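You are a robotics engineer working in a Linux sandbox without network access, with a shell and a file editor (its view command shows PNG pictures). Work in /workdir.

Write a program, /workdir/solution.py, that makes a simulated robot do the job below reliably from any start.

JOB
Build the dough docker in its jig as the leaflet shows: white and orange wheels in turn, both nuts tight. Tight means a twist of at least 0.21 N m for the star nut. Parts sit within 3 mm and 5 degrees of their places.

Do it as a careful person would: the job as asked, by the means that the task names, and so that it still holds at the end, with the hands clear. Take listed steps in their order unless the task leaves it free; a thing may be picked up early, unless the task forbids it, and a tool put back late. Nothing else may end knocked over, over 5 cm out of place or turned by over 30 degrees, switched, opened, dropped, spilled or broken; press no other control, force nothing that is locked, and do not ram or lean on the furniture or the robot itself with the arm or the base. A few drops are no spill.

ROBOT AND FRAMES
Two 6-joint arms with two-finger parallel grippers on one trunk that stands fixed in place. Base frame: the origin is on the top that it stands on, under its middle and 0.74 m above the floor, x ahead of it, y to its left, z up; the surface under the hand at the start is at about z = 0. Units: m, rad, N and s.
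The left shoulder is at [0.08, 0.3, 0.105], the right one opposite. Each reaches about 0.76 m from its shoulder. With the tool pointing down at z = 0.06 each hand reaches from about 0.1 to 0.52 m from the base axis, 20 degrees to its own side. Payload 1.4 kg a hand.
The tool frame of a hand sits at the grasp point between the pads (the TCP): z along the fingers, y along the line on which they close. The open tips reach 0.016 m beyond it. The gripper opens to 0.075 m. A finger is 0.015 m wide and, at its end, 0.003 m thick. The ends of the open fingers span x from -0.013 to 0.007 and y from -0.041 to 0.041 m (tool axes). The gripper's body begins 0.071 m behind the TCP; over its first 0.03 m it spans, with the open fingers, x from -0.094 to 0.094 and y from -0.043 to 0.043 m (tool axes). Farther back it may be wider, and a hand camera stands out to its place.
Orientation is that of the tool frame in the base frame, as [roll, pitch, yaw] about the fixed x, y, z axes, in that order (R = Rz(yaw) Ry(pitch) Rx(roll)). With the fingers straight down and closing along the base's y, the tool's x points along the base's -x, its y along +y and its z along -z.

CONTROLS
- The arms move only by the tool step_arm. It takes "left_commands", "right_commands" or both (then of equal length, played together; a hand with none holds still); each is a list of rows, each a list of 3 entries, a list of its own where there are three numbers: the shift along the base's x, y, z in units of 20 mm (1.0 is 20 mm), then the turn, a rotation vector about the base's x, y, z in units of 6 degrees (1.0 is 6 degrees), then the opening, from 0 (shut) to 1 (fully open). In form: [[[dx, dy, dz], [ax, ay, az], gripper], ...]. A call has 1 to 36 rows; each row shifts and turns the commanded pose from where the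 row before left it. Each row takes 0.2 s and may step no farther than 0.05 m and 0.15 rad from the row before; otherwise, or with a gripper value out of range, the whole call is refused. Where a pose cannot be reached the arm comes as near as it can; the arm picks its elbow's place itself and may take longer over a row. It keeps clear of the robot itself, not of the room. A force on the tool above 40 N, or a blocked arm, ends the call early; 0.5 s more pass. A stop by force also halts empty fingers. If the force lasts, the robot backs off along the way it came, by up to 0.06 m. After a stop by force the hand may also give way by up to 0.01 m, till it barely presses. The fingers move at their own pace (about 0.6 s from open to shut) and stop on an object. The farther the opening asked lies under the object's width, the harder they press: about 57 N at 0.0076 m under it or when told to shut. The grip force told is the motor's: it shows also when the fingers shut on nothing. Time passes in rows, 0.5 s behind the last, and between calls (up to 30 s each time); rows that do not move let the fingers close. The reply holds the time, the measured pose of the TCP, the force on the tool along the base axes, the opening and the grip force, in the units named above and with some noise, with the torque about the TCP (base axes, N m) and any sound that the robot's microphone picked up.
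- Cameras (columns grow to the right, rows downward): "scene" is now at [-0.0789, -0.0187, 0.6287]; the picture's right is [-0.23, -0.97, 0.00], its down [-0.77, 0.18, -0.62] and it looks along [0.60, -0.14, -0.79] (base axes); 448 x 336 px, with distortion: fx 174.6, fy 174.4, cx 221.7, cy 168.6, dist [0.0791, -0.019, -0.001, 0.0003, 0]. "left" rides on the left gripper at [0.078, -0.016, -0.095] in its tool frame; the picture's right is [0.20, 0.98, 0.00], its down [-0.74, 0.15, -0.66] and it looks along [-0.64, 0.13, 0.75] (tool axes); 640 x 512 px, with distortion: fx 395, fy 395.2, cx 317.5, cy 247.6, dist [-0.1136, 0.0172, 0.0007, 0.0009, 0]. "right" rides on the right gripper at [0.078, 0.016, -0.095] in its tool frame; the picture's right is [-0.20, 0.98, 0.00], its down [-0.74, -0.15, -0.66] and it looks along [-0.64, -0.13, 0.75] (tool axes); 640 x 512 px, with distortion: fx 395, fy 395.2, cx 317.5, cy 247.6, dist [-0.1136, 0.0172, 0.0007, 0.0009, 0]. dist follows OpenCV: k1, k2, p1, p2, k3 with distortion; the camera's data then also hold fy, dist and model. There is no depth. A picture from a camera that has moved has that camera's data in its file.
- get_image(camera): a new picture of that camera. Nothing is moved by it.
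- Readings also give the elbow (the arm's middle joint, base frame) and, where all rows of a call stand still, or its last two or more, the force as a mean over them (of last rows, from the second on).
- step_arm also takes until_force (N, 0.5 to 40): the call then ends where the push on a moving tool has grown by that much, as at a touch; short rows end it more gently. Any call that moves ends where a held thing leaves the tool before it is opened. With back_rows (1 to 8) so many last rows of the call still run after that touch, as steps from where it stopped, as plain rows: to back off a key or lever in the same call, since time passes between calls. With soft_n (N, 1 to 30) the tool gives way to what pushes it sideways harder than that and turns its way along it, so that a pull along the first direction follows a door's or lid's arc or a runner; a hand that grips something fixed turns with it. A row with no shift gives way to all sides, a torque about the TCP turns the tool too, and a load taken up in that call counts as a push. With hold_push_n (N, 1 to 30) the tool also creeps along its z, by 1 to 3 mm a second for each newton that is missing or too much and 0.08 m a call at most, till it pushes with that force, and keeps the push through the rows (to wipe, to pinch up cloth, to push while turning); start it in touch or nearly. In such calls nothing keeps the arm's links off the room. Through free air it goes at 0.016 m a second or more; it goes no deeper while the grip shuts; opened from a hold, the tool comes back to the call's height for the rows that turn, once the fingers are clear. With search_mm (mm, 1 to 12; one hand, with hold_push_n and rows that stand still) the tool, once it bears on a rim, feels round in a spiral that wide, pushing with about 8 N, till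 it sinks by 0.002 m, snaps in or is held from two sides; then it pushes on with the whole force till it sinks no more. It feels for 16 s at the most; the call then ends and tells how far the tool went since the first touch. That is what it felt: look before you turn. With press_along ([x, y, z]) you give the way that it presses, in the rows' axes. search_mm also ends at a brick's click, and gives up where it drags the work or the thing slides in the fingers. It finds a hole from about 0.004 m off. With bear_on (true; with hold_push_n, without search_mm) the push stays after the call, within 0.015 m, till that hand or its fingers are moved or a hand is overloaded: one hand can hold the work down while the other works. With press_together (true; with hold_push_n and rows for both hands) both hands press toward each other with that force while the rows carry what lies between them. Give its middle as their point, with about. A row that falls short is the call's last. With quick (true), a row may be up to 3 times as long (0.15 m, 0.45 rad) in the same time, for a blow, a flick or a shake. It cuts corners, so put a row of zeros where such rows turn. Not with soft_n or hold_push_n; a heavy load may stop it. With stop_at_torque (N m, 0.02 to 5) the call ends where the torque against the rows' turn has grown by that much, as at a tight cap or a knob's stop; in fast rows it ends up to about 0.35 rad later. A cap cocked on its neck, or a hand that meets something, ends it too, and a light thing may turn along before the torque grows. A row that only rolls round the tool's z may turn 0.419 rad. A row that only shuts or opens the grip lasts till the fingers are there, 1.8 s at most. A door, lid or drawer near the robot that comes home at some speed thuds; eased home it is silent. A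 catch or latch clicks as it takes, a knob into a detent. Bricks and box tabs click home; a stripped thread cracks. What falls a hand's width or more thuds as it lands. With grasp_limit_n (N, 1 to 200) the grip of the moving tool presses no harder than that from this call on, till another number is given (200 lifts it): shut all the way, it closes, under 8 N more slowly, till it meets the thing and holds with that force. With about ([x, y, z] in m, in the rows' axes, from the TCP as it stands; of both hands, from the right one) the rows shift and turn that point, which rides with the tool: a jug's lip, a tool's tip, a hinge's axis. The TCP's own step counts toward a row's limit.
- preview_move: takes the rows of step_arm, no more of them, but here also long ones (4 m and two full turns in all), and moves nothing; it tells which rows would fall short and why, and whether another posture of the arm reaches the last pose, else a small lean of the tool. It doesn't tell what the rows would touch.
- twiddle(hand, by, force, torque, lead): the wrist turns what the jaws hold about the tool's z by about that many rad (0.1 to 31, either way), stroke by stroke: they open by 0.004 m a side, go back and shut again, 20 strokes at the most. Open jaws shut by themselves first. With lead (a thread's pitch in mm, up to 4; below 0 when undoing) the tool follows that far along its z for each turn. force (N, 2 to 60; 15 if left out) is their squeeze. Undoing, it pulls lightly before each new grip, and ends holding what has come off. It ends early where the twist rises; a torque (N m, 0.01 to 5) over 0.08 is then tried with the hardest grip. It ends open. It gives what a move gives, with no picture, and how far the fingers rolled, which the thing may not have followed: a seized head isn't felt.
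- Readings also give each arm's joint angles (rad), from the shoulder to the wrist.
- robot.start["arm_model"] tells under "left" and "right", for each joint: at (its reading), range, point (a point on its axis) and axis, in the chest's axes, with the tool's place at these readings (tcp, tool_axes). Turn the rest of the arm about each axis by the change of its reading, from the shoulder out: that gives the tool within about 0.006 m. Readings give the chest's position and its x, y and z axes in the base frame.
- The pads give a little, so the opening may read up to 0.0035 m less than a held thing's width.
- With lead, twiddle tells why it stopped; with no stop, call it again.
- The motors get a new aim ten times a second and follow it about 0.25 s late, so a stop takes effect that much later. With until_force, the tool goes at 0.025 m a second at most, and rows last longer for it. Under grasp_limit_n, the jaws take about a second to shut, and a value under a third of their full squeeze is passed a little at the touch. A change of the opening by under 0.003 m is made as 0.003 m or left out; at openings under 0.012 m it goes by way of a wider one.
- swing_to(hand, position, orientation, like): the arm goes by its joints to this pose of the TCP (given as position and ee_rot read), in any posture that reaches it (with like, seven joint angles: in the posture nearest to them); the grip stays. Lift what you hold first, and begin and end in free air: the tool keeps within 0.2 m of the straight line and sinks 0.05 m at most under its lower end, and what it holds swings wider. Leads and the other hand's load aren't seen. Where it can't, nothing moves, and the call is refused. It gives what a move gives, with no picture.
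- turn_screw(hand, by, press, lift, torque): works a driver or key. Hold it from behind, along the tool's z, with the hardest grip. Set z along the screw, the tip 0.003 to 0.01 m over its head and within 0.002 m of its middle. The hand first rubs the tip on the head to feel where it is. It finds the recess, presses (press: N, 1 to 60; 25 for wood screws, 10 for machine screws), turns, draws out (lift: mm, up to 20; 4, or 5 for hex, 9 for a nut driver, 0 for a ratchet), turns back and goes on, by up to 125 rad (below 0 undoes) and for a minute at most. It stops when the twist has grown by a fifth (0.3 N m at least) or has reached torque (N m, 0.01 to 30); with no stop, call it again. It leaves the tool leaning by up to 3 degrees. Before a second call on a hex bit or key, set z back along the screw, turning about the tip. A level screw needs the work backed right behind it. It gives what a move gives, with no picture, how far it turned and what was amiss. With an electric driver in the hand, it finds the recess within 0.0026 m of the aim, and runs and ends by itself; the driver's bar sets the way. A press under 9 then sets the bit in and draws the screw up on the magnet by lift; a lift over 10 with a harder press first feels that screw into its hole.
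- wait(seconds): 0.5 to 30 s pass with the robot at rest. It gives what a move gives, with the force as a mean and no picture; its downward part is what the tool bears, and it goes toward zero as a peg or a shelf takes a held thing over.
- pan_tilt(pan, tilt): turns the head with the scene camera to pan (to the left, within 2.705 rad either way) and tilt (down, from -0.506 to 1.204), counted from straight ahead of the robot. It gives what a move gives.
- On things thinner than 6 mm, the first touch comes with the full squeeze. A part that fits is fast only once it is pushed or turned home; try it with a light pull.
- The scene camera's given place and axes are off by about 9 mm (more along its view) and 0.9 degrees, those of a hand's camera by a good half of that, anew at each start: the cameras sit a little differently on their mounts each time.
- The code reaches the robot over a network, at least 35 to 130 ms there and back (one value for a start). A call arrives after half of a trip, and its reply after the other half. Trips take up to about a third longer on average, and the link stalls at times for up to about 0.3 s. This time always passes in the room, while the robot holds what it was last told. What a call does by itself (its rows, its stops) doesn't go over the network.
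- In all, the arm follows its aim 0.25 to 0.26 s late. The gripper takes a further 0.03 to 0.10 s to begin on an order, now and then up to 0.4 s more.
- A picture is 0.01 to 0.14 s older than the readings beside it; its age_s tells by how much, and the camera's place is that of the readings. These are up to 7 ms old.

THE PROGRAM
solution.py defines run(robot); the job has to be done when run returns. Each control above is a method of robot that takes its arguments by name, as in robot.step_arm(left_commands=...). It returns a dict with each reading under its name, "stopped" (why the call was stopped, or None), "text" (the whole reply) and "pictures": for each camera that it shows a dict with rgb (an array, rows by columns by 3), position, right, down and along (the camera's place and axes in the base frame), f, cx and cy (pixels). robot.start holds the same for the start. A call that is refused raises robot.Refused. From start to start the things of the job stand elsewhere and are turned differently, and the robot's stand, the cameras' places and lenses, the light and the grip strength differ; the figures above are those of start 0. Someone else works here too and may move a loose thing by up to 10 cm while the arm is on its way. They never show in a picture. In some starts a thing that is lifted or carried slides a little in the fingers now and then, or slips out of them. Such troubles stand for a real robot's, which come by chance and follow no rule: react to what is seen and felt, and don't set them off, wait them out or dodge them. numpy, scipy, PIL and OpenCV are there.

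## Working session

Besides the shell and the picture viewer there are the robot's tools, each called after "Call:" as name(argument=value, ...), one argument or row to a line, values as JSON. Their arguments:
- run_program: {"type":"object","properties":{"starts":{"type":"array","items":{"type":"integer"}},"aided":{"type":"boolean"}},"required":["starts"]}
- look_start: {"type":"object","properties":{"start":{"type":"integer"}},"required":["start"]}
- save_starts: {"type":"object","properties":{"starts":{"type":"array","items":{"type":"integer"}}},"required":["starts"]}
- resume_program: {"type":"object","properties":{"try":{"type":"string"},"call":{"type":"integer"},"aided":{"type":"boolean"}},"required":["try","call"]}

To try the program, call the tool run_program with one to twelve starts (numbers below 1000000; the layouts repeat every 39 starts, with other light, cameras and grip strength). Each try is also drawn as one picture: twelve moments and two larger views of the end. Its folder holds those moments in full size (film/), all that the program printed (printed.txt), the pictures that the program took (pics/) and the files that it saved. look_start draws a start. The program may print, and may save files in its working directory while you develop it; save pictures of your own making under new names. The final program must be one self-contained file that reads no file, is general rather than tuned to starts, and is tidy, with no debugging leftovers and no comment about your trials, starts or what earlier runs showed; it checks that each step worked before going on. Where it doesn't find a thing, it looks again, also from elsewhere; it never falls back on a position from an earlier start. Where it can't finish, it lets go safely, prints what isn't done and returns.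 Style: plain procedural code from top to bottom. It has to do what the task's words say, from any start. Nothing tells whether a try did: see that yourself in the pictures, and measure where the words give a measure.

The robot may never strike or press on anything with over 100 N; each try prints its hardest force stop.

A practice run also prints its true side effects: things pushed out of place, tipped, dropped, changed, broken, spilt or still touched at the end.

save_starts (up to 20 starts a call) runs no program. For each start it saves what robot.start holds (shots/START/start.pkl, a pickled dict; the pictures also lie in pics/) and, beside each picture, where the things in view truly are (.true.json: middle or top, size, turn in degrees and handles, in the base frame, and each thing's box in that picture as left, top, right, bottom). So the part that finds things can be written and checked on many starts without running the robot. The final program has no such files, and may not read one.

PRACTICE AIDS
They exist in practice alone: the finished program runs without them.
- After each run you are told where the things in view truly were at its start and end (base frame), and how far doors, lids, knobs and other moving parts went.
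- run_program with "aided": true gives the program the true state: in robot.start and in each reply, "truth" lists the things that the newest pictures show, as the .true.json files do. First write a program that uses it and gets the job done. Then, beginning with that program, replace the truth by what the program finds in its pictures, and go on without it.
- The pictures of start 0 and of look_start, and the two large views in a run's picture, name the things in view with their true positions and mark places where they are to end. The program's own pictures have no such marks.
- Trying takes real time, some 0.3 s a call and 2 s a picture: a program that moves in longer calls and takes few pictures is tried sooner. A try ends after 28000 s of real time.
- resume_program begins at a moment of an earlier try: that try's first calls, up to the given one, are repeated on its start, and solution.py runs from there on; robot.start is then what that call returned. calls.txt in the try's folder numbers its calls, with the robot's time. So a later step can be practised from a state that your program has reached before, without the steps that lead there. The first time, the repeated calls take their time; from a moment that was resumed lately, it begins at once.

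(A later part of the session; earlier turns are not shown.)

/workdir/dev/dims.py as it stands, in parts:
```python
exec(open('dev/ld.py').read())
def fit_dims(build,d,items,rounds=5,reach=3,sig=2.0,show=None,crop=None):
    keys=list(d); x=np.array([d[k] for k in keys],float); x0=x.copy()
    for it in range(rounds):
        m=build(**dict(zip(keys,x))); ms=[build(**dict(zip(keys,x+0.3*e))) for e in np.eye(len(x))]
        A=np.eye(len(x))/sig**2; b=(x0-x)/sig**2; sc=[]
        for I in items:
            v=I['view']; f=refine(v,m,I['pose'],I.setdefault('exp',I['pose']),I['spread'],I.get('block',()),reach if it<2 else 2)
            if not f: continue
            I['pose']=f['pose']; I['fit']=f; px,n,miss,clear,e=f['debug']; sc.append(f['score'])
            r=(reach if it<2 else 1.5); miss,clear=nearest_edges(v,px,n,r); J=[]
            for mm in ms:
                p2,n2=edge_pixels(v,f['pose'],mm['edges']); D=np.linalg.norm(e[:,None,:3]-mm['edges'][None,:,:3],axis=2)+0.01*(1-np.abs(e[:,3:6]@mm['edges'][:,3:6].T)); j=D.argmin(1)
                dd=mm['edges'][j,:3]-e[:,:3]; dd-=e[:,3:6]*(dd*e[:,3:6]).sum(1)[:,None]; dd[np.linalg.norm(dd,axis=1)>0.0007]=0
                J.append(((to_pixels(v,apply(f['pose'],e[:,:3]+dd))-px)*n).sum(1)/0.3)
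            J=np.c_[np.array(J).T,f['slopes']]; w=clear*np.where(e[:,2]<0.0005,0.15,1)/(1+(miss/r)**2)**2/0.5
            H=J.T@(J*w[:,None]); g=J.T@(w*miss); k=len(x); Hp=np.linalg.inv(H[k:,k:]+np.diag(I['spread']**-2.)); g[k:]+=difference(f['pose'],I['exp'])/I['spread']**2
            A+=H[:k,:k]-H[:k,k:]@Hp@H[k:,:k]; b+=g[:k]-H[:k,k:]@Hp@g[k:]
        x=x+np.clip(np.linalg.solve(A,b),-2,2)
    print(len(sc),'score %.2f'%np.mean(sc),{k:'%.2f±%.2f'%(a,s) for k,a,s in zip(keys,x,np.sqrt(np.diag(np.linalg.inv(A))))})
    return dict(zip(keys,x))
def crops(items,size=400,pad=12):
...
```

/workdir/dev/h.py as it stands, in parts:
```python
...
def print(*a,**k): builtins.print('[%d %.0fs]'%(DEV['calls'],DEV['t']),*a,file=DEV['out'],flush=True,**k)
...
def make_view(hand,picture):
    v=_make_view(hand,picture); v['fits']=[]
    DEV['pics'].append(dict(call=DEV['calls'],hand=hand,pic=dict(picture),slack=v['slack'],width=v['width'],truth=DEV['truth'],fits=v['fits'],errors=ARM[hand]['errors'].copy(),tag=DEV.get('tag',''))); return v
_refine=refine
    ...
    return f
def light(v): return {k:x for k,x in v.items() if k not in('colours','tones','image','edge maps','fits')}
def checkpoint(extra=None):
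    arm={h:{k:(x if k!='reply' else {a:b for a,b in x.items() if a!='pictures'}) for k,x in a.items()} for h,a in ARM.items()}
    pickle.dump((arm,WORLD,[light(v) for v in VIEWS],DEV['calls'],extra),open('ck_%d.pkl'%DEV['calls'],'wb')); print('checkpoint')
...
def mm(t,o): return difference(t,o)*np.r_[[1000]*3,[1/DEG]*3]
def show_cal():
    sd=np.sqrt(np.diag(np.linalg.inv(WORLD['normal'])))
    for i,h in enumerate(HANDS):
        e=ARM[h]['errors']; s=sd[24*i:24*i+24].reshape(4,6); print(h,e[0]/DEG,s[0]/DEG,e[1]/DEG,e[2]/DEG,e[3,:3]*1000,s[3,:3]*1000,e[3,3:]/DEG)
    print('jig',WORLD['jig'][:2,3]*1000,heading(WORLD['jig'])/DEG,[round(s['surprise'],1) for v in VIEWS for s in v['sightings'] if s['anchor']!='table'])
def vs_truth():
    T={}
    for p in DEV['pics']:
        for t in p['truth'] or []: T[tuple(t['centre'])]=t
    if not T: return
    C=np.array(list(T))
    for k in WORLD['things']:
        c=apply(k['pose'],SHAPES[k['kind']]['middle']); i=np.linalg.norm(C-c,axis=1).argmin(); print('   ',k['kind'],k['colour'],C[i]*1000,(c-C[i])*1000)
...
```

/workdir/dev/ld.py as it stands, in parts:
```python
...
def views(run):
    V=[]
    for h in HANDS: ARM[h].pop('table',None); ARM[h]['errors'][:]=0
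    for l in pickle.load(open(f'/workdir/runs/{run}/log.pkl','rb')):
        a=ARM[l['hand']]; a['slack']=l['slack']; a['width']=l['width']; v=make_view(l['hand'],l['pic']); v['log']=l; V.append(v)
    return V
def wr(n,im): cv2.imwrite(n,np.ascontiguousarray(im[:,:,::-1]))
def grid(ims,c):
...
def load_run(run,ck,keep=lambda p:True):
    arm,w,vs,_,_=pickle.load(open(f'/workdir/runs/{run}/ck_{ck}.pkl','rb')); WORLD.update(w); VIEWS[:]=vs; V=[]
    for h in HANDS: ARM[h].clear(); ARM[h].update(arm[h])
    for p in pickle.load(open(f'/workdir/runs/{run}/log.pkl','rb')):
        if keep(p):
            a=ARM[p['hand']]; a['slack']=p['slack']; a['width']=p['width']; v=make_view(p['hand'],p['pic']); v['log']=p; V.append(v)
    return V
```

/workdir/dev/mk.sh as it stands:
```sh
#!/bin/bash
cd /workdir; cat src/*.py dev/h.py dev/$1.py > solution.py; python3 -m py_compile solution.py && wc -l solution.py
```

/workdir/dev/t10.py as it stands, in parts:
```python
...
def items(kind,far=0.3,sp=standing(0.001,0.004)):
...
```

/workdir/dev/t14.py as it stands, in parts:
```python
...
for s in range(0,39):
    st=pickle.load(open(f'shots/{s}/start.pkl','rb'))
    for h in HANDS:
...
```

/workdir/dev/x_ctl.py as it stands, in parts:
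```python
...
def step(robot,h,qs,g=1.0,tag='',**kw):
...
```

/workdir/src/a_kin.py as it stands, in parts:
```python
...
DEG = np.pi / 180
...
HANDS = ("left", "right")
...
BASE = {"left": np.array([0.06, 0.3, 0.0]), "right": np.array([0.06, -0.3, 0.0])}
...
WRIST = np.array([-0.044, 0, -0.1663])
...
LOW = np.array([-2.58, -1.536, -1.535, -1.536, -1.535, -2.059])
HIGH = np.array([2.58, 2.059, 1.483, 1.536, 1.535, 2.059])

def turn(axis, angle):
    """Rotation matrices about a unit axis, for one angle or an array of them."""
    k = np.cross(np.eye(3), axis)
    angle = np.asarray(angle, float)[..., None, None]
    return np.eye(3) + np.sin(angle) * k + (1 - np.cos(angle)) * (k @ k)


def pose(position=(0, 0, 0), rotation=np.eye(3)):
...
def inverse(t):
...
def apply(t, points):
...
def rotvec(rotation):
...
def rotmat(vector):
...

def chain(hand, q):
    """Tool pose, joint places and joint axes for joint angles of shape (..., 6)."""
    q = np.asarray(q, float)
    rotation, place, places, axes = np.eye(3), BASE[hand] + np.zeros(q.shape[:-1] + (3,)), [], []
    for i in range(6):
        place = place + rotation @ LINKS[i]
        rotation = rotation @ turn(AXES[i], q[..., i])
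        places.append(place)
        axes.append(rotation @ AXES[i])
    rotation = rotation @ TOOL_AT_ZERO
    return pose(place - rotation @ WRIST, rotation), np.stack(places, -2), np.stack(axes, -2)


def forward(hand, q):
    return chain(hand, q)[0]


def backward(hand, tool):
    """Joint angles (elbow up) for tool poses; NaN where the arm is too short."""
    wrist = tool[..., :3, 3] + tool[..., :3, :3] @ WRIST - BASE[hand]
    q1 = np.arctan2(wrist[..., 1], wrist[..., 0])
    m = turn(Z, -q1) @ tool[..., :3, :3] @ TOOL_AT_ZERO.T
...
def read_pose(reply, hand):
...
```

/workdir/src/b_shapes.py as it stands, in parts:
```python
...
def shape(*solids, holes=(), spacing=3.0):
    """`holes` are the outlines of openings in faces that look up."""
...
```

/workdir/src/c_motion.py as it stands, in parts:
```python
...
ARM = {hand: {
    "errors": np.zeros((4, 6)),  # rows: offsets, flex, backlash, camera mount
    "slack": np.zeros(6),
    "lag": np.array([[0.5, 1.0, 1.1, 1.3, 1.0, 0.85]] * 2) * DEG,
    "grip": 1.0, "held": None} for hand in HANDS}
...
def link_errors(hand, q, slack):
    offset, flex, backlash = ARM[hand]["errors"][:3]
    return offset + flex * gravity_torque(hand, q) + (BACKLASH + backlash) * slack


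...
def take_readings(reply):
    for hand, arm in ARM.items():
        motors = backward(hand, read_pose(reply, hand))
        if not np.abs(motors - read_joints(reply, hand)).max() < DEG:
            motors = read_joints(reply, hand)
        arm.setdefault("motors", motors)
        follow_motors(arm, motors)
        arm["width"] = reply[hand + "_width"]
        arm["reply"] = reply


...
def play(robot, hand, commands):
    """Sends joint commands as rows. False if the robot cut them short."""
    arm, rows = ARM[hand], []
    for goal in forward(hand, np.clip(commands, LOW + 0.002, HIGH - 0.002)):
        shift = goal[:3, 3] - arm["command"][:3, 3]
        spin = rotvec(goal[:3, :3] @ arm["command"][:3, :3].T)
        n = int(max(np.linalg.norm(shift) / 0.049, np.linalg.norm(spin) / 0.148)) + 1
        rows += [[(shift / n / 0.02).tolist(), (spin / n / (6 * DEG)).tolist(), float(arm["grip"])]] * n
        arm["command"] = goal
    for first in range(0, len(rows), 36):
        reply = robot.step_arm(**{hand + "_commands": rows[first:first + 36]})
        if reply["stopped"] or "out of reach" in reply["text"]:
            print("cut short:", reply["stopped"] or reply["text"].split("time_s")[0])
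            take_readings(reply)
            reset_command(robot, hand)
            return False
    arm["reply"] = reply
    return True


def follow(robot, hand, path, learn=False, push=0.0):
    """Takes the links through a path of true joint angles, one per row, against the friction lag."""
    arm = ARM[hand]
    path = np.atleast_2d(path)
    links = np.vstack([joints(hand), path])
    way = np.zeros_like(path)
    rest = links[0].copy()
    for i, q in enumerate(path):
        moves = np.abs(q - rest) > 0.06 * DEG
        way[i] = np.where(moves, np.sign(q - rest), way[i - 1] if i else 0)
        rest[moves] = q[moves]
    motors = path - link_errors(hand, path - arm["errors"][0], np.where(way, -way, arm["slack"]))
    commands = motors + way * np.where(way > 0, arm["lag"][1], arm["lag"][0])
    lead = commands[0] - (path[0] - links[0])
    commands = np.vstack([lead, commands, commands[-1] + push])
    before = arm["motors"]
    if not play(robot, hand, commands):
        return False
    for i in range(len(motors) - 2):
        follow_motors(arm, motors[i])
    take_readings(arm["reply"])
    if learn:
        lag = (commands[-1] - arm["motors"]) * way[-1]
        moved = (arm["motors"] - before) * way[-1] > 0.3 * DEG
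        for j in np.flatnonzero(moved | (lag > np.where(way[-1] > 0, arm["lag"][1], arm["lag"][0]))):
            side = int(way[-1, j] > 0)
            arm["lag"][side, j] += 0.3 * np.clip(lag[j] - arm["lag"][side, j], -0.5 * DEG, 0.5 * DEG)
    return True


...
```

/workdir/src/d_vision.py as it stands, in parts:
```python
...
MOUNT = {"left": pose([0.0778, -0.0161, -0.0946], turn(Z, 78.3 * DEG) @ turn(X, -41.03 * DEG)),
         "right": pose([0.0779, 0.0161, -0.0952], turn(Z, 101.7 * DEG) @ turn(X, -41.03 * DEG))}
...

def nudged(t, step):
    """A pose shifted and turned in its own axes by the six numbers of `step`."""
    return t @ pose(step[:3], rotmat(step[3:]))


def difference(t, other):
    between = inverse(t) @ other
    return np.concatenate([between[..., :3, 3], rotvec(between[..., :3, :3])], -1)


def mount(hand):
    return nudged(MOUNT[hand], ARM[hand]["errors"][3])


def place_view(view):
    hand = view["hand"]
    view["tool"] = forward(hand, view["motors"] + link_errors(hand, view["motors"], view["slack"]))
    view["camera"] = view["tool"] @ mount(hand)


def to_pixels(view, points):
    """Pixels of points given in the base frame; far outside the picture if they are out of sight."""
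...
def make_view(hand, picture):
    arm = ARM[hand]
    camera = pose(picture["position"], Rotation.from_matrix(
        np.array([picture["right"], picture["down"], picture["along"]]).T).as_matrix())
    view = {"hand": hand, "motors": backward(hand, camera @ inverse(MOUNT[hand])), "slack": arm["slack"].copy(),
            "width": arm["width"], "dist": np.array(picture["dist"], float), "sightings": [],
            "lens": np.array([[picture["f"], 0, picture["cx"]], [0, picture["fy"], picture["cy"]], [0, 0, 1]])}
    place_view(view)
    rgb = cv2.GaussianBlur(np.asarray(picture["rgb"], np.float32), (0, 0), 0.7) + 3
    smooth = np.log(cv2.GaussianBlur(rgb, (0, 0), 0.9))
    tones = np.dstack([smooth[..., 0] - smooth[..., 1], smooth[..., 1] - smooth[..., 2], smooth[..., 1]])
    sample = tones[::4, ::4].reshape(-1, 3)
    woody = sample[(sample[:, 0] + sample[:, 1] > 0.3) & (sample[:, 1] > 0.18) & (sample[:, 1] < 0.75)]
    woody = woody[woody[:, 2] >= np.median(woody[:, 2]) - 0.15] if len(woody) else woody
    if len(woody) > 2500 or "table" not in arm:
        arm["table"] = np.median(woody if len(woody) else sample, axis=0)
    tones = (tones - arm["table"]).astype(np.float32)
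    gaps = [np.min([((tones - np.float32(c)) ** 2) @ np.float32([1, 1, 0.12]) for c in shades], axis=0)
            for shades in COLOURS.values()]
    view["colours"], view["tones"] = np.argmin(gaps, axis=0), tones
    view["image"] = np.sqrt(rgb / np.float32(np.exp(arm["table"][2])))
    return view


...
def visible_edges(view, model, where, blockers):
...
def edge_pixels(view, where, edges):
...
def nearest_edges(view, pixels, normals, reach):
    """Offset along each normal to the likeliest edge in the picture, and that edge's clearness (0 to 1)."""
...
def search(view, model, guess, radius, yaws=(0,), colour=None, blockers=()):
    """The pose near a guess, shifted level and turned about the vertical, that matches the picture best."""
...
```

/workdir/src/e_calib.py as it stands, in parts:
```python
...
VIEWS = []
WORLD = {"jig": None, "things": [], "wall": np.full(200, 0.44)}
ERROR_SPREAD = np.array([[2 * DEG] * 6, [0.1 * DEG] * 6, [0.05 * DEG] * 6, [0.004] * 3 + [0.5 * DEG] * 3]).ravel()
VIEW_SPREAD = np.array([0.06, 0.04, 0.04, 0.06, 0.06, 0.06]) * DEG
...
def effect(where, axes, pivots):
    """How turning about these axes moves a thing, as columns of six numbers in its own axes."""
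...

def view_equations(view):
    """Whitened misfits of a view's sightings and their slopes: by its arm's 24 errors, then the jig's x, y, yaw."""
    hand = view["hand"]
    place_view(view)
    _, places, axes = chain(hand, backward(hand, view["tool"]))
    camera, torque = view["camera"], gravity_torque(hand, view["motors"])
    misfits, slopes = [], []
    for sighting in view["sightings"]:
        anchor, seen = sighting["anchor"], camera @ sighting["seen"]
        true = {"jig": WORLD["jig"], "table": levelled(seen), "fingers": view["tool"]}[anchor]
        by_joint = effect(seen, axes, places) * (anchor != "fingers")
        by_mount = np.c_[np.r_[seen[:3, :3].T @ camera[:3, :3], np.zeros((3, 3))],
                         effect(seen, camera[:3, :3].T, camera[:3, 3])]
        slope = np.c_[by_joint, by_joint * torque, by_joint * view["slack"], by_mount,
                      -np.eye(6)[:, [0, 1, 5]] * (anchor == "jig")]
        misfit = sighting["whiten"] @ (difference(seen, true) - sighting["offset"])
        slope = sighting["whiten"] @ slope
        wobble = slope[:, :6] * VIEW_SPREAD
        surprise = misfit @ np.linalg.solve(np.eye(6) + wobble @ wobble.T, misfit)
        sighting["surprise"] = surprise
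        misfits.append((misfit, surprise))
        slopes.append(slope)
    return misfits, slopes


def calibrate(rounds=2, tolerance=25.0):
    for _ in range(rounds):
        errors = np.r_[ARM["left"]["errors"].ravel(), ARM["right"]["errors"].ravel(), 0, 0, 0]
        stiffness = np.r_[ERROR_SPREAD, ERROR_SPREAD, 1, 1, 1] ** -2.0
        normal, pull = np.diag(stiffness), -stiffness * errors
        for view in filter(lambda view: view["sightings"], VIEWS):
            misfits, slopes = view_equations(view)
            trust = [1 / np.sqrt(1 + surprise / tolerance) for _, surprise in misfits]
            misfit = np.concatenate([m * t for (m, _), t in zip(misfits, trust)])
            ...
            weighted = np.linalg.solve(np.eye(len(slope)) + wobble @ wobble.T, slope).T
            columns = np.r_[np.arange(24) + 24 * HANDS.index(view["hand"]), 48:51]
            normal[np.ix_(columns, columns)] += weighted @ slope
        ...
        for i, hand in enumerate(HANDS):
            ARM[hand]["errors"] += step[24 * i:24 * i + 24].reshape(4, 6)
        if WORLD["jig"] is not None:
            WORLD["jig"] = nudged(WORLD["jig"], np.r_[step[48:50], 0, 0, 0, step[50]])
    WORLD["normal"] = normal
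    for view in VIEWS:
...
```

```bash
cd /workdir && python3 - <<'E'
import re
def sub(f,a,b,n=1):
    s=open(f).read(); assert s.count(a)>=1,(f,a); s=s.replace(a,b) if n==0 else s.replace(a,b,n); open(f,'w').write(s)
f='src/a_kin.py'
sub(f,'''def chain(hand, q):
    """Tool pose, joint places and joint axes for joint angles of shape (..., 6)."""
    q = np.asarray(q, float)
    rotation, place, places, axes = np.eye(3), BASE[hand] + np.zeros(q.shape[:-1] + (3,)), [], []
''','''def nudged(t, step):
    """A pose shifted and turned in its own axes by the six numbers of `step`."""
    return t @ pose(step[:3], rotmat(step[3:]))


def difference(t, other):
    between = inverse(t) @ other
    return np.concatenate([between[..., :3, 3], rotvec(between[..., :3, :3])], -1)


def foot(hand, as_read):
    """Where an arm stands: truly, or as the robot's readings take it."""
    return pose(BASE[hand]) if as_read else nudged(pose(BASE[hand]), ERRORS[hand][4])


def chain(hand, q, as_read=False):
    """Tool pose, joint places and joint axes for joint angles of shape (..., 6)."""
    q, base = np.asarray(q, float), foot(hand, as_read)
    rotation, place, places, axes = base[:3, :3], base[:3, 3] + np.zeros(q.shape[:-1] + (3,)), [], []
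''')
sub(f,'''def forward(hand, q):
    return chain(hand, q)[0]


def backward(hand, tool):
    """Joint angles (elbow up) for tool poses; NaN where the arm is too short."""
    wrist = tool[..., :3, 3] + tool[..., :3, :3] @ WRIST - BASE[hand]
''','''def forward(hand, q, as_read=False):
    return chain(hand, q, as_read)[0]


def backward(hand, tool, as_read=False):
    """Joint angles (elbow up) for tool poses; NaN where the arm is too short."""
    tool = inverse(foot(hand, as_read)) @ tool
    wrist = tool[..., :3, 3] + tool[..., :3, :3] @ WRIST
''')
sub(f,'''

def turn(axis''','''# Found by calibration. Rows: joint offsets, flex, backlash, shift and turn of the camera, the same of the foot.
ERRORS = {hand: np.zeros((5, 6)) for hand in HANDS}


def turn(axis''')
s=open(f).read().replace('2.059])# Found','2.059])\n# Found'); open(f,'w').write(s)
f='src/c_motion.py'
sub(f,'''    "errors": np.zeros((4, 6)),  # rows: offsets, flex, backlash, camera mount\n''','')
sub(f,'ARM[hand]["errors"][:3]','ERRORS[hand][:3]')
sub(f,'arm["errors"][0]','ERRORS[hand][0]')
sub(f,'backward(hand, read_pose(reply, hand))','backward(hand, read_pose(reply, hand), as_read=True)')
sub(f,'np.clip(commands, LOW + 0.002, HIGH - 0.002))','np.clip(commands, LOW + 0.002, HIGH - 0.002), as_read=True)')
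f='src/d_vision.py'
s=open(f).read(); a=s.index('def nudged'); b=s.index('def mount'); open(f,'w').write(s[:a]+s[b:])
sub(f,'ARM[hand]["errors"][3]','ERRORS[hand][3]')
sub(f,'''backward(hand, camera @ inverse(MOUNT[hand])), "slack": arm["slack"].copy(),
            "width"''','''backward(hand, camera @ inverse(MOUNT[hand]), as_read=True),
            "slack": arm["slack"].copy(), "width"''')
f='src/e_calib.py'
sub(f,'''[[2 * DEG] * 6, [0.1 * DEG] * 6, [0.05 * DEG] * 6, [0.004] * 3 + [0.5 * DEG] * 3]).ravel()''','''[[2 * DEG] * 6, np.array([0.1, 0.1, 0.1, 0.4, 0.4, 0.2]) * DEG, [0.05 * DEG] * 6,
                         [0.004] * 3 + [0.5 * DEG] * 3, [0.0005] * 3 + [0.4 * DEG, 0.8 * DEG, 0.01 * DEG]]).ravel()''')
sub(f,"arm's 24 errors","arm's 30 errors")
sub(f,'''def view_equations''','''def effect_of_nudge(where, frame):
    return np.c_[np.r_[where[:3, :3].T @ frame[:3, :3], np.zeros((3, 3))], effect(where, frame[:3, :3].T, frame[:3, 3])]


def view_equations''')
sub(f,'''        by_mount = np.c_[np.r_[seen[:3, :3].T @ camera[:3, :3], np.zeros((3, 3))],
                         effect(seen, camera[:3, :3].T, camera[:3, 3])]
        slope = np.c_[by_joint, by_joint * torque, by_joint * view["slack"], by_mount,
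                      -np.eye''','''        slope = np.c_[by_joint, by_joint * torque, by_joint * view["slack"], effect_of_nudge(seen, camera),
                      effect_of_nudge(seen, pose(BASE[hand])) * (anchor != "fingers"), -np.eye''')
sub(f,'ARM["left"]["errors"].ravel(), ARM["right"]["errors"].ravel()','ERRORS["left"].ravel(), ERRORS["right"].ravel()')
sub(f,'np.arange(24) + 24 * HANDS.index(view["hand"]), 48:51','np.arange(30) + 30 * HANDS.index(view["hand"]), 60:63')
sub(f,'ARM[hand]["errors"] += step[24 * i:24 * i + 24].reshape(4, 6)','ERRORS[hand] += step[30 * i:30 * i + 30].reshape(5, 6)')
sub(f,'step[48:50], 0, 0, 0, step[50]','step[60:62], 0, 0, 0, step[62]')
f='dev/h.py'
sub(f,"ARM[hand]['errors'].copy()","ERRORS[hand].copy()")
sub(f,"if k!='reply' else {a:b for a,b in x.items() if a!='pictures'}) for k,x in a.items()} for h,a in ARM.items()}","if k!='reply' else {a:b for a,b in x.items() if a!='pictures'}) for k,x in dict(a,errors=ERRORS[h]).items()} for h,a in ARM.items()}")
sub(f,"ARM[h].clear(); ARM[h].update(arm[h])","ARM[h].clear(); ARM[h].update(arm[h]); e=ARM[h].pop('errors'); ERRORS[h][:]=0; ERRORS[h][:len(e)]=e")
sub(f,"e=ARM[h]['errors']; s=sd[24*i:24*i+24].reshape(4,6); print(h,e[0]/DEG,s[0]/DEG,e[1]/DEG,e[2]/DEG,e[3,:3]*1000,s[3,:3]*1000,e[3,3:]/DEG)","e=ERRORS[h]; s=sd[30*i:30*i+30].reshape(5,6); print(h,'off',e[0]/DEG,s[0]/DEG,'flex',e[1]/DEG,'bl',e[2]/DEG,'mount',e[3,:3]*1000,s[3,:3]*1000,e[3,3:]/DEG,'foot',e[4,:3]*1000,e[4,3:5]/DEG)")
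sub(f,"[round(s['surprise'],1) for v in VIEWS for s in v['sightings'] if s['anchor']!='table'])","np.array([s['surprise'] for v in VIEWS for s in v['sightings'] if s['anchor']!='table']).round())")
f='dev/ld.py'
sub(f,"ARM[h]['errors'][:]=0","ERRORS[h][:]=0")
sub(f,"ARM[h].clear(); ARM[h].update(arm[h])","ARM[h].clear(); ARM[h].update(arm[h]); e=ARM[h].pop('errors'); ERRORS[h][:]=0; ERRORS[h][:len(e)]=e")
s=open('dev/h.py').read(); a=s.index('def mm('); b=s.index('def vs_truth'); open('dev/ld.py','a').write(s[a:b])
E
cat > dev/t23.py <<'E'
exec(open('dev/dims.py').read())
ims=[]
for run,ck in(('010_start33',52),('010_start34',115)):
    V=load_run(run,ck,lambda p:p['tag']=='fingers'); calibrate(6); show_cal()
    for v in V[:6]: ims.append(v['log']['pic']['rgb'][::-1,::-1][0:330,20:620])
    print([round(v['width']*1000,2) for v in V])
wr('dev/m.png',grid(ims[:9],3))
E
python3 dev/t23.py
```

```text
left off [-0.04  0.43  0.04 -0.23  1.37 -2.25] [1.87 0.23 0.47 0.16 0.04 0.47] flex [ 0.   -0.03  0.   -0.38 -0.14  0.01] bl [ 0.04 -0.03 -0.04  0.01 -0.03 -0.03] mount [-1.2  -1.51 -2.47] [1.06 0.5  0.68] [ 0.34  0.08 -0.05] foot [-0.01 -0.    0.15] [ 0.02 -0.81]
right off [0. 0. 0. 0. 0. 0.] [2. 2. 2. 2. 2. 2.] flex [0. 0. 0. 0. 0. 0.] bl [0. 0. 0. 0. 0. 0.] mount [0. 0. 0.] [4. 4. 4.] [0. 0. 0.] foot [0. 0. 0.] [0. 0.]
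jig [372.02 432.23] 0.42640987352946064 [3. 1. 1. 2. 5. 1. 4. 4. 4. 2. 1. 5.]
[75.0, 55.0, 35.1, 19.9, 8.0, 3.6]
left off [-0.39  0.57 -0.08  1.23  1.81 -3.95] [0.12 0.26 0.36 0.12 0.04 0.48] flex [-0.   -0.04  0.02 -0.59 -0.32 -0.  ] bl [ 0.05 -0.01 -0.03 -0.01 -0.02 -0.03] mount [ 0.22  5.34 -2.47] [1.04 0.53 0.54] [ 0.18  0.08 -0.27] foot [-0.02  0.09  0.1 ] [-0.21 -0.68]
right off [-0.39 -0.08  0.57  0.42  1.71 -3.6 ] [0.12 0.29 0.48 0.15 0.05 0.48] flex [ 0.01 -0.07  0.02 -0.41 -0.33  0.01] bl [ 0.   -0.01 -0.05 -0.01 -0.03 -0.  ] mount [3.13 5.06 1.24] [1.01 0.54 0.7 ] [ 0.27  0.47 -0.02] foot [-0.   -0.07 -0.26] [-0.22 -0.95]
jig [368.03  30.25] 0.14882436803586627 [ 2.  3.  2.  3.  3.  3.  3.  3.  3.  6.  1.  4.  2.  3.  5.  2. 12.  2.  4. 10.  4.  4.  1.  5.  2.  5.  1.  6.  7.]
[75.0, 55.0, 35.0, 20.0, 8.0, 3.9, 75.0, 55.0, 35.0, 20.0, 8.0, 3.9]
```

View /workdir/dev/m.png

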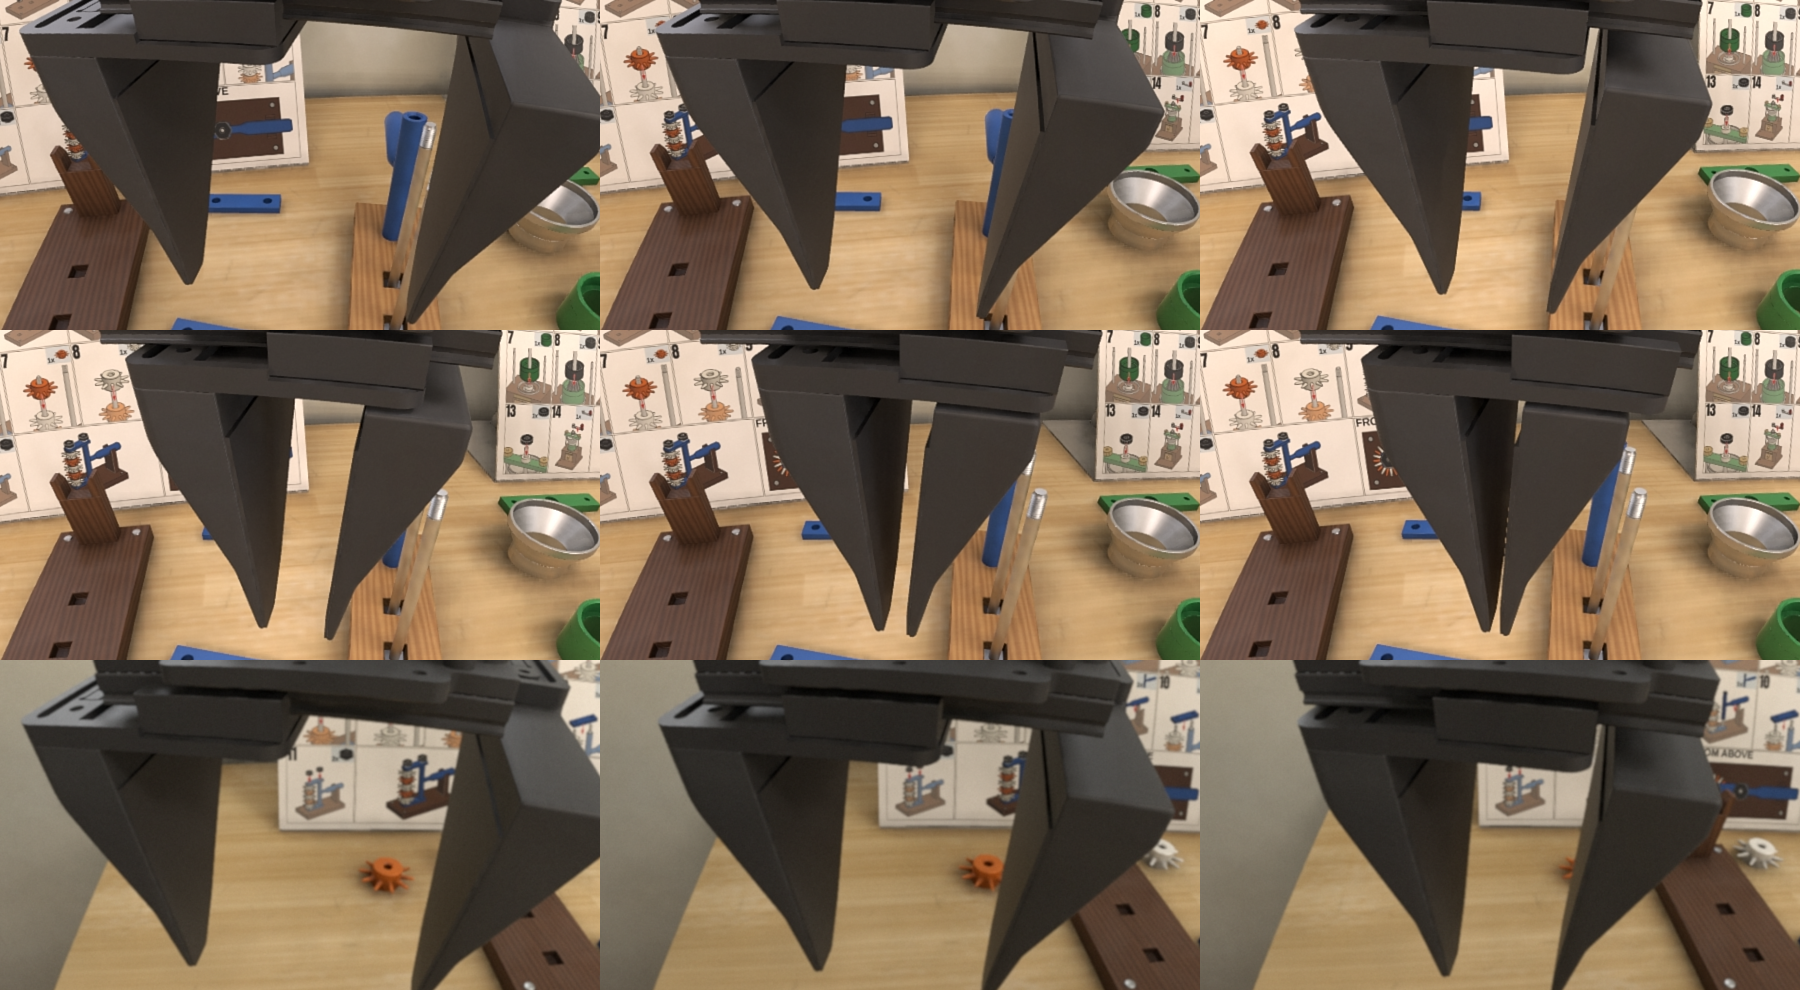

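```bash
cd /workdir && cat > dev/t24.py <<'E'
exec(open('dev/dims.py').read())
def two(w,n0,n1,n2,f0,f1,f2,p0,p1,p2,t0,t1,t2,z0,z1,z2,zf,e0,e1):
    out=[]
    for s in(-1,1):
        lev=lambda z,n,f,p,t,e,zf:np.array([(n,s*(w/2+p),z),(n,s*(w/2+t),z),(f,s*(w/2+p),zf),(f,s*(w/2+p+e),zf)])
        a,b,c=lev(z0,n0,f0,p0,t0,e0,z0),lev(z1,n1,f1,p1,t1,e1,z1),lev(z2,n2,f2,p2,t2,e1,z2)
        out+= [np.vstack([a,b]),np.vstack([b,c])]
    m=shape(*out,spacing=2.); e=m['edges']; e[:,12]=0; m['edges']=e[e[:,2]>(z2+3)/1000]; return m
G=[]
for run,ck in(('010_start33',52),('010_start34',115)):
    V=load_run(run,ck,lambda p:p['tag']=='fingers'); calibrate(6)
    for i in range(0,len(V),6):
        h=V[i]['hand']; k=30*HANDS.index(h)+18; C=np.linalg.inv(WORLD['normal'])[k:k+6,k:k+6]
        for v in V[i:i+6]: place_view(v)
        v=V[i]; Jm=effect_of_nudge(v['tool'],v['camera'])
        G.append(dict(V=V[i:i+6],d=np.eye(4),info=np.linalg.inv(Jm@C@Jm.T)))
for s in range(0,39):
    st=pickle.load(open(f'shots/{s}/start.pkl','rb'))
    for h in HANDS:
        ARM[h].pop('table',None); ERRORS[h][:]=0; ARM[h]['width']=st[h+'_width']; v=make_view(h,st['pictures'][h]); v['log']={'pic':st['pictures'][h]}; v['width']=.075
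        Jm=effect_of_nudge(v['tool'],v['camera']); G.append(dict(V=[v],d=np.eye(4),info=np.linalg.inv(Jm@np.diag(np.r_[[.003]*3,[.3*DEG]*3]**2)@Jm.T)))
d=dict(n0=5.5,n1=4,n2=4,f0=-6,f1=-26,f2=-52,p0=0.2,p1=.7,p2=3,t0=3,t1=7.5,t2=21,z0=16,z1=-6,z2=-39.5,zf=0,e0=2,e1=2)
m=two(75,**d)
for g in G[3:]:
    v=g['V'][0]; g['d']=inverse(v['tool'])@search(v,m,v['tool'],0.012,[0],'black'); v.pop('edge maps')
keys=list(d); x=np.array([d[k] for k in keys],float); x0=x.copy(); sig=3
for it in range(12):
    A=np.eye(len(x))/sig**2; b=(x0-x)/sig**2; sc=[]; cache={}; r=8 if it<3 else 4 if it<6 else 1.5; k=len(x)
    for g in G:
        for rep in range(3):
          H=np.zeros((k+6,k+6)); gg=np.zeros(k+6)
          for v in g['V']:
            w=round(v['width']*1000,1)
            if w not in cache: cache[w]=two(w,*x),[two(w,*(x+0.2*e)) for e in np.eye(len(x))]
            m,ms=cache[w]; P=v['tool']@g['d']; e=visible_edges(v,m,P,()); px,n=edge_pixels(v,P,e); miss,clear=nearest_edges(v,px,n,r); Jm=[]
            v['fit']={'debug':(px,n,miss,clear,e)}
            for m2 in ms:
                if rep<2: Jm.append(0*miss); continue
                D=np.linalg.norm(e[:,None,:3]-m2['edges'][None,:,:3],axis=2)+0.01*(1-np.abs(e[:,3:6]@m2['edges'][:,3:6].T)); j=D.argmin(1)
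                dd=m2['edges'][j,:3]-e[:,:3]; dd-=e[:,3:6]*(dd*e[:,3:6]).sum(1)[:,None]; dd[np.linalg.norm(dd,axis=1)>0.0005]=0
                Jm.append(((to_pixels(v,apply(P,e[:,:3]+dd))-px)*n).sum(1)/0.2)
            for a in np.eye(6): Jm.append(((to_pixels(v,apply(nudged(P,a*1e-5),e[:,:3]))-px)*n).sum(1)/1e-5)
            Jm=np.array(Jm).T; wt=clear/(1+(miss/r)**2)**2/0.5*(1 if len(g['V'])>1 else .3)
            H+=Jm.T@(Jm*wt[:,None]); gg+=Jm.T@(wt*miss); sc.append(np.mean(clear*(abs(miss)<1)))
          Hp=np.linalg.inv(H[k:,k:]+g['info']); gg[k:]+=g['info']@difference(g['d'],np.eye(4)); g['d']=nudged(g['d'],Hp@gg[k:])
        A+=H[:k,:k]-H[:k,k:]@Hp@H[k:,:k]; b+=gg[:k]-H[:k,k:]@Hp@gg[k:]
    x=x+np.clip(np.linalg.solve(A,b),-2,2)
print(np.percentile(sc,[0,10,50]),{k:'%.2f±%.2f'%(a,s) for k,a,s in zip(keys,x,np.sqrt(np.diag(np.linalg.inv(A))))})
D=np.array([mm(np.eye(4),g['d']) for g in G]); print(D[:3]); print(D[3::2].mean(0),D[4::2].mean(0),D[3:].std(0))
wr('dev/m.png',grid(crops([dict(view=v,fit=v['fit']) for v in G[0]['V'][::2]+G[2]['V'][::2]],620),3))
E
time python3 dev/t24.py
```

```text
[0.35 0.58 0.67] {'n0': '5.88±0.22', 'n1': '3.16±0.22', 'n2': '7.14±0.30', 'f0': '-4.79±0.24', 'f1': '-15.86±0.23', 'f2': '-53.71±2.00', 'p0': '0.02±0.02', 'p1': '-0.06±0.02', 'p2': '2.62±0.14', 't0': '3.11±0.04', 't1': '5.60±0.04', 't2': '16.67±0.59', 'z0': '14.32±0.24', 'z1': '2.16±0.23', 'z2': '-38.70±2.16', 'zf': '0.00±3.00', 'e0': '2.00±3.00', 'e1': '4.65±1.65'}
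[[-0.59  0.39  0.51  0.08  0.03  0.25]
 [ 0.42  0.17 -0.39  0.08 -0.03  0.19]
 [-0.76 -0.11  0.24 -0.05  0.08 -0.13]]
[ 0.93 -0.14 -0.49  0.04  0.04  0.02] [ 0.33 -0.14  0.86  0.    0.01  0.02] [3.91 3.55 4.57 0.18 0.13 0.17]
real	1m7.456s
user	1m6.318s
sys	0m1.311s
```

View /workdir/dev/m.png

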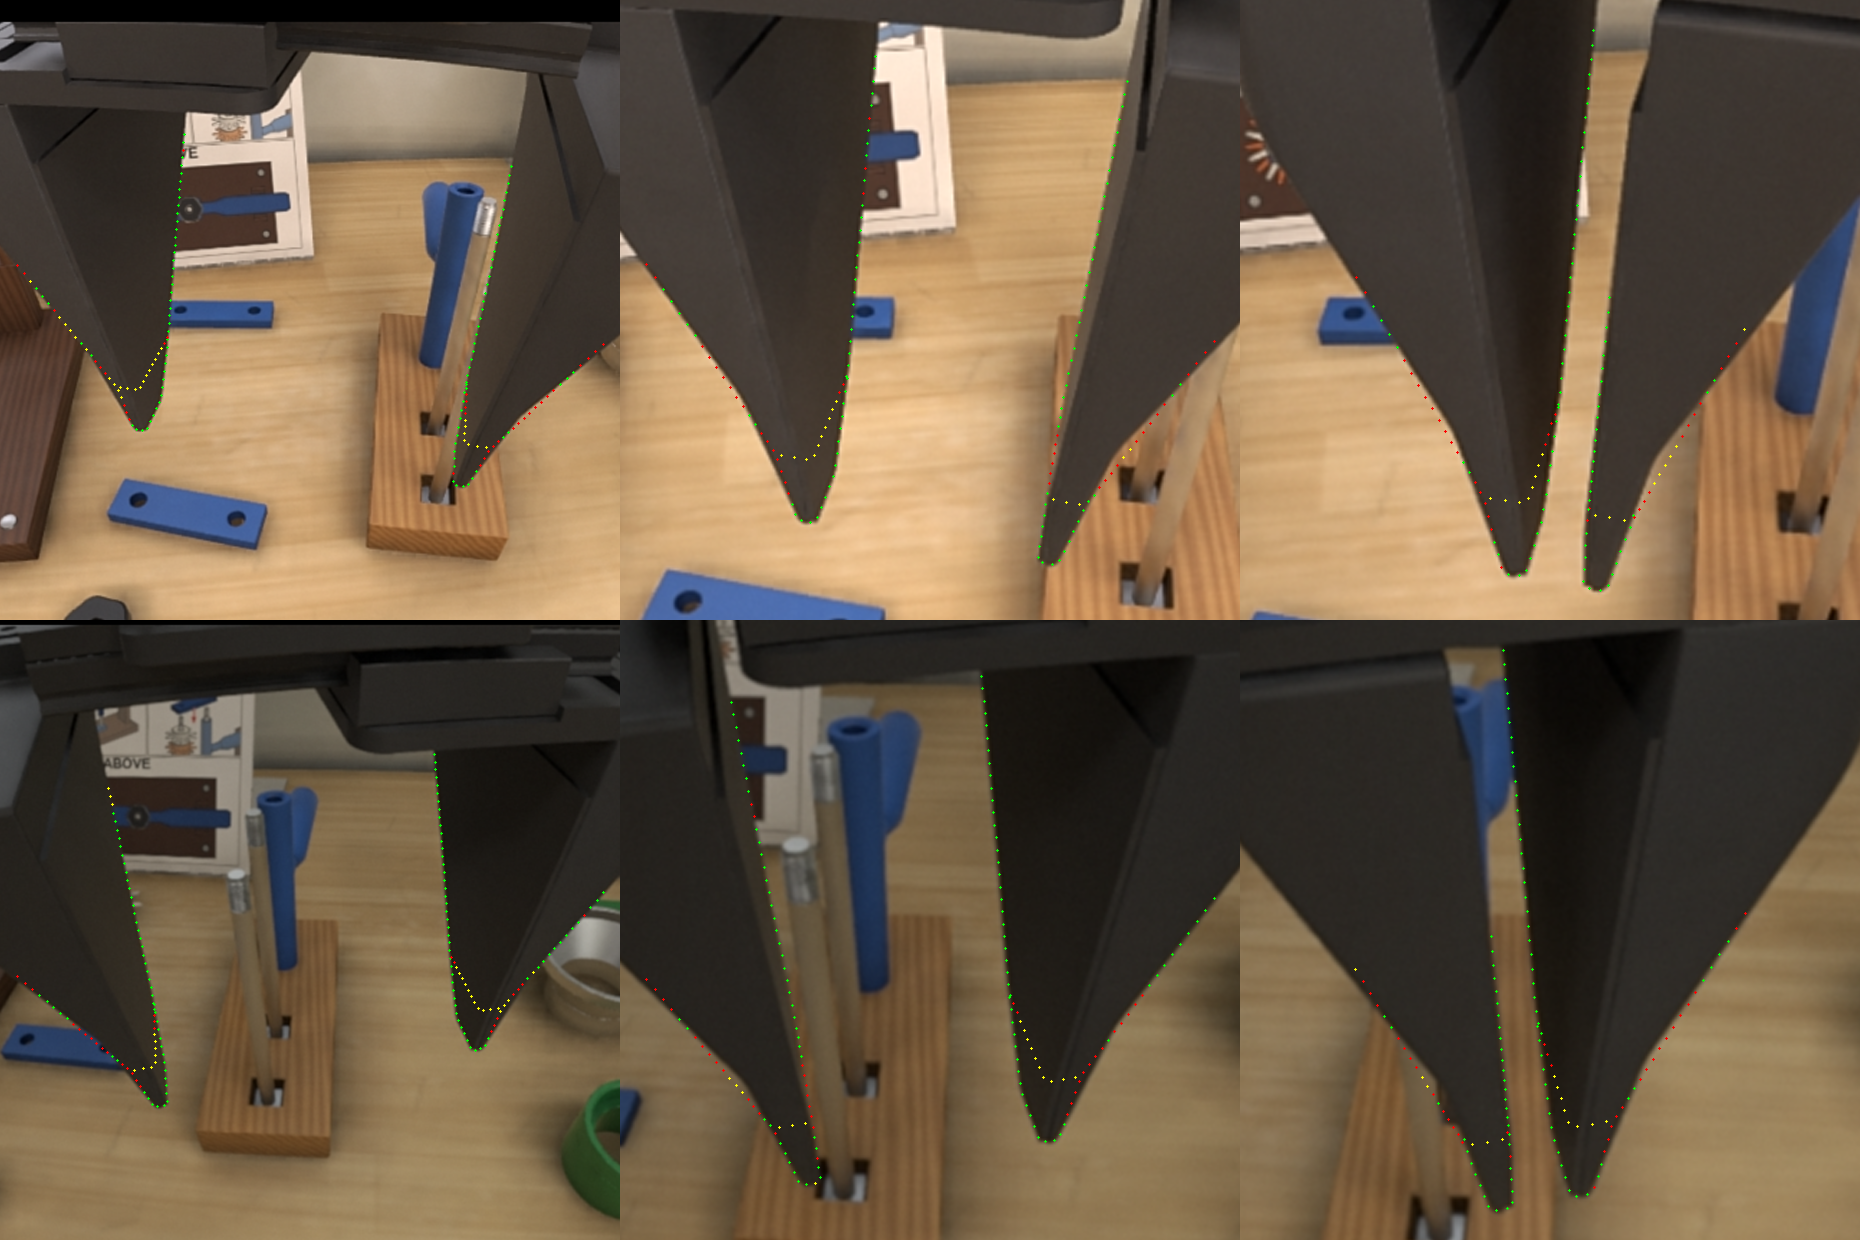

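```bash
cd /workdir && python3 - <<'E'
s=open('dev/t24.py').read()
a=s.index('def two'); b=s.index('G=[]')
s=s[:a]+'''def two(w,n0,n1,n2,n3,f0,f1,f2,f3,p0,p1,p2,p3,t0,t1,t2,t3,z0,z1,z2):
    out=[]
    for s in(-1,1):
        lev=lambda z,n,f,p,t:np.array([(n,s*(w/2+p),z),(n,s*(w/2+t),z),(f,s*(w/2+p),z),(f,s*(w/2+p+2.8),z)])
        L=lev(z0,n0,f0,p0,t0),lev(z1,n1,f1,p1,t1),lev(z2,n2,f2,p2,t2),lev(-36,n3,f3,p3,t3)
        out+= [np.vstack(L[i:i+2]) for i in range(3)]
    m=shape(*out,spacing=2.); e=m['edges']; e[:,12]=0; m['edges']=e[(abs(e[:,5])>.1)|(e[:,2]>z0/1000-1e-4)]; return m
'''+s[b:]
a=s.index('d=dict(n0'); b=s.index('m=two(75')
s=s[:a]+"d=dict(n0=5.5,n1=5,n2=5,n3=5,f0=-5,f1=-14,f2=-25,f3=-50,p0=0,p1=0,p2=.7,p3=2.6,t0=3,t1=5,t2=7,t3=19,z0=14.5,z1=4,z2=-7)\n"+s[b:]
s=s.replace('range(0,39)','range(0,39,2)')
open('dev/t24.py','w').write(s)
E
time python3 dev/t24.py
```

```text
[0.51 0.82 0.94] {'n0': '5.65±0.24', 'n1': '5.57±0.24', 'n2': '5.73±0.24', 'n3': '5.89±0.24', 'f0': '-5.20±0.28', 'f1': '-17.46±0.50', 'f2': '-29.76±0.30', 'f3': '-50.97±0.40', 'p0': '0.13±0.03', 'p1': '0.12±0.03', 'p2': '0.96±0.03', 'p3': '2.36±0.03', 't0': '2.77±0.04', 't1': '5.28±0.10', 't2': '7.62±0.05', 't3': '17.38±0.13', 'z0': '14.74±0.26', 'z1': '1.13±0.55', 'z2': '-12.41±0.29'}
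[[-0.54  0.34  0.57  0.02  0.03  0.14]
 [ 0.29  0.19 -0.27  0.08 -0.15  0.16]
 [-0.81 -0.07  0.33  0.03  0.04 -0.03]]
[ 1.36 -0.93 -1.46 -0.03  0.06  0.1 ] [-0.26 -0.22  1.21  0.07  0.02  0.03] [4.03 3.79 4.74 0.23 0.2  0.19]
real	0m46.078s
user	0m45.663s
sys	0m0.620s
```

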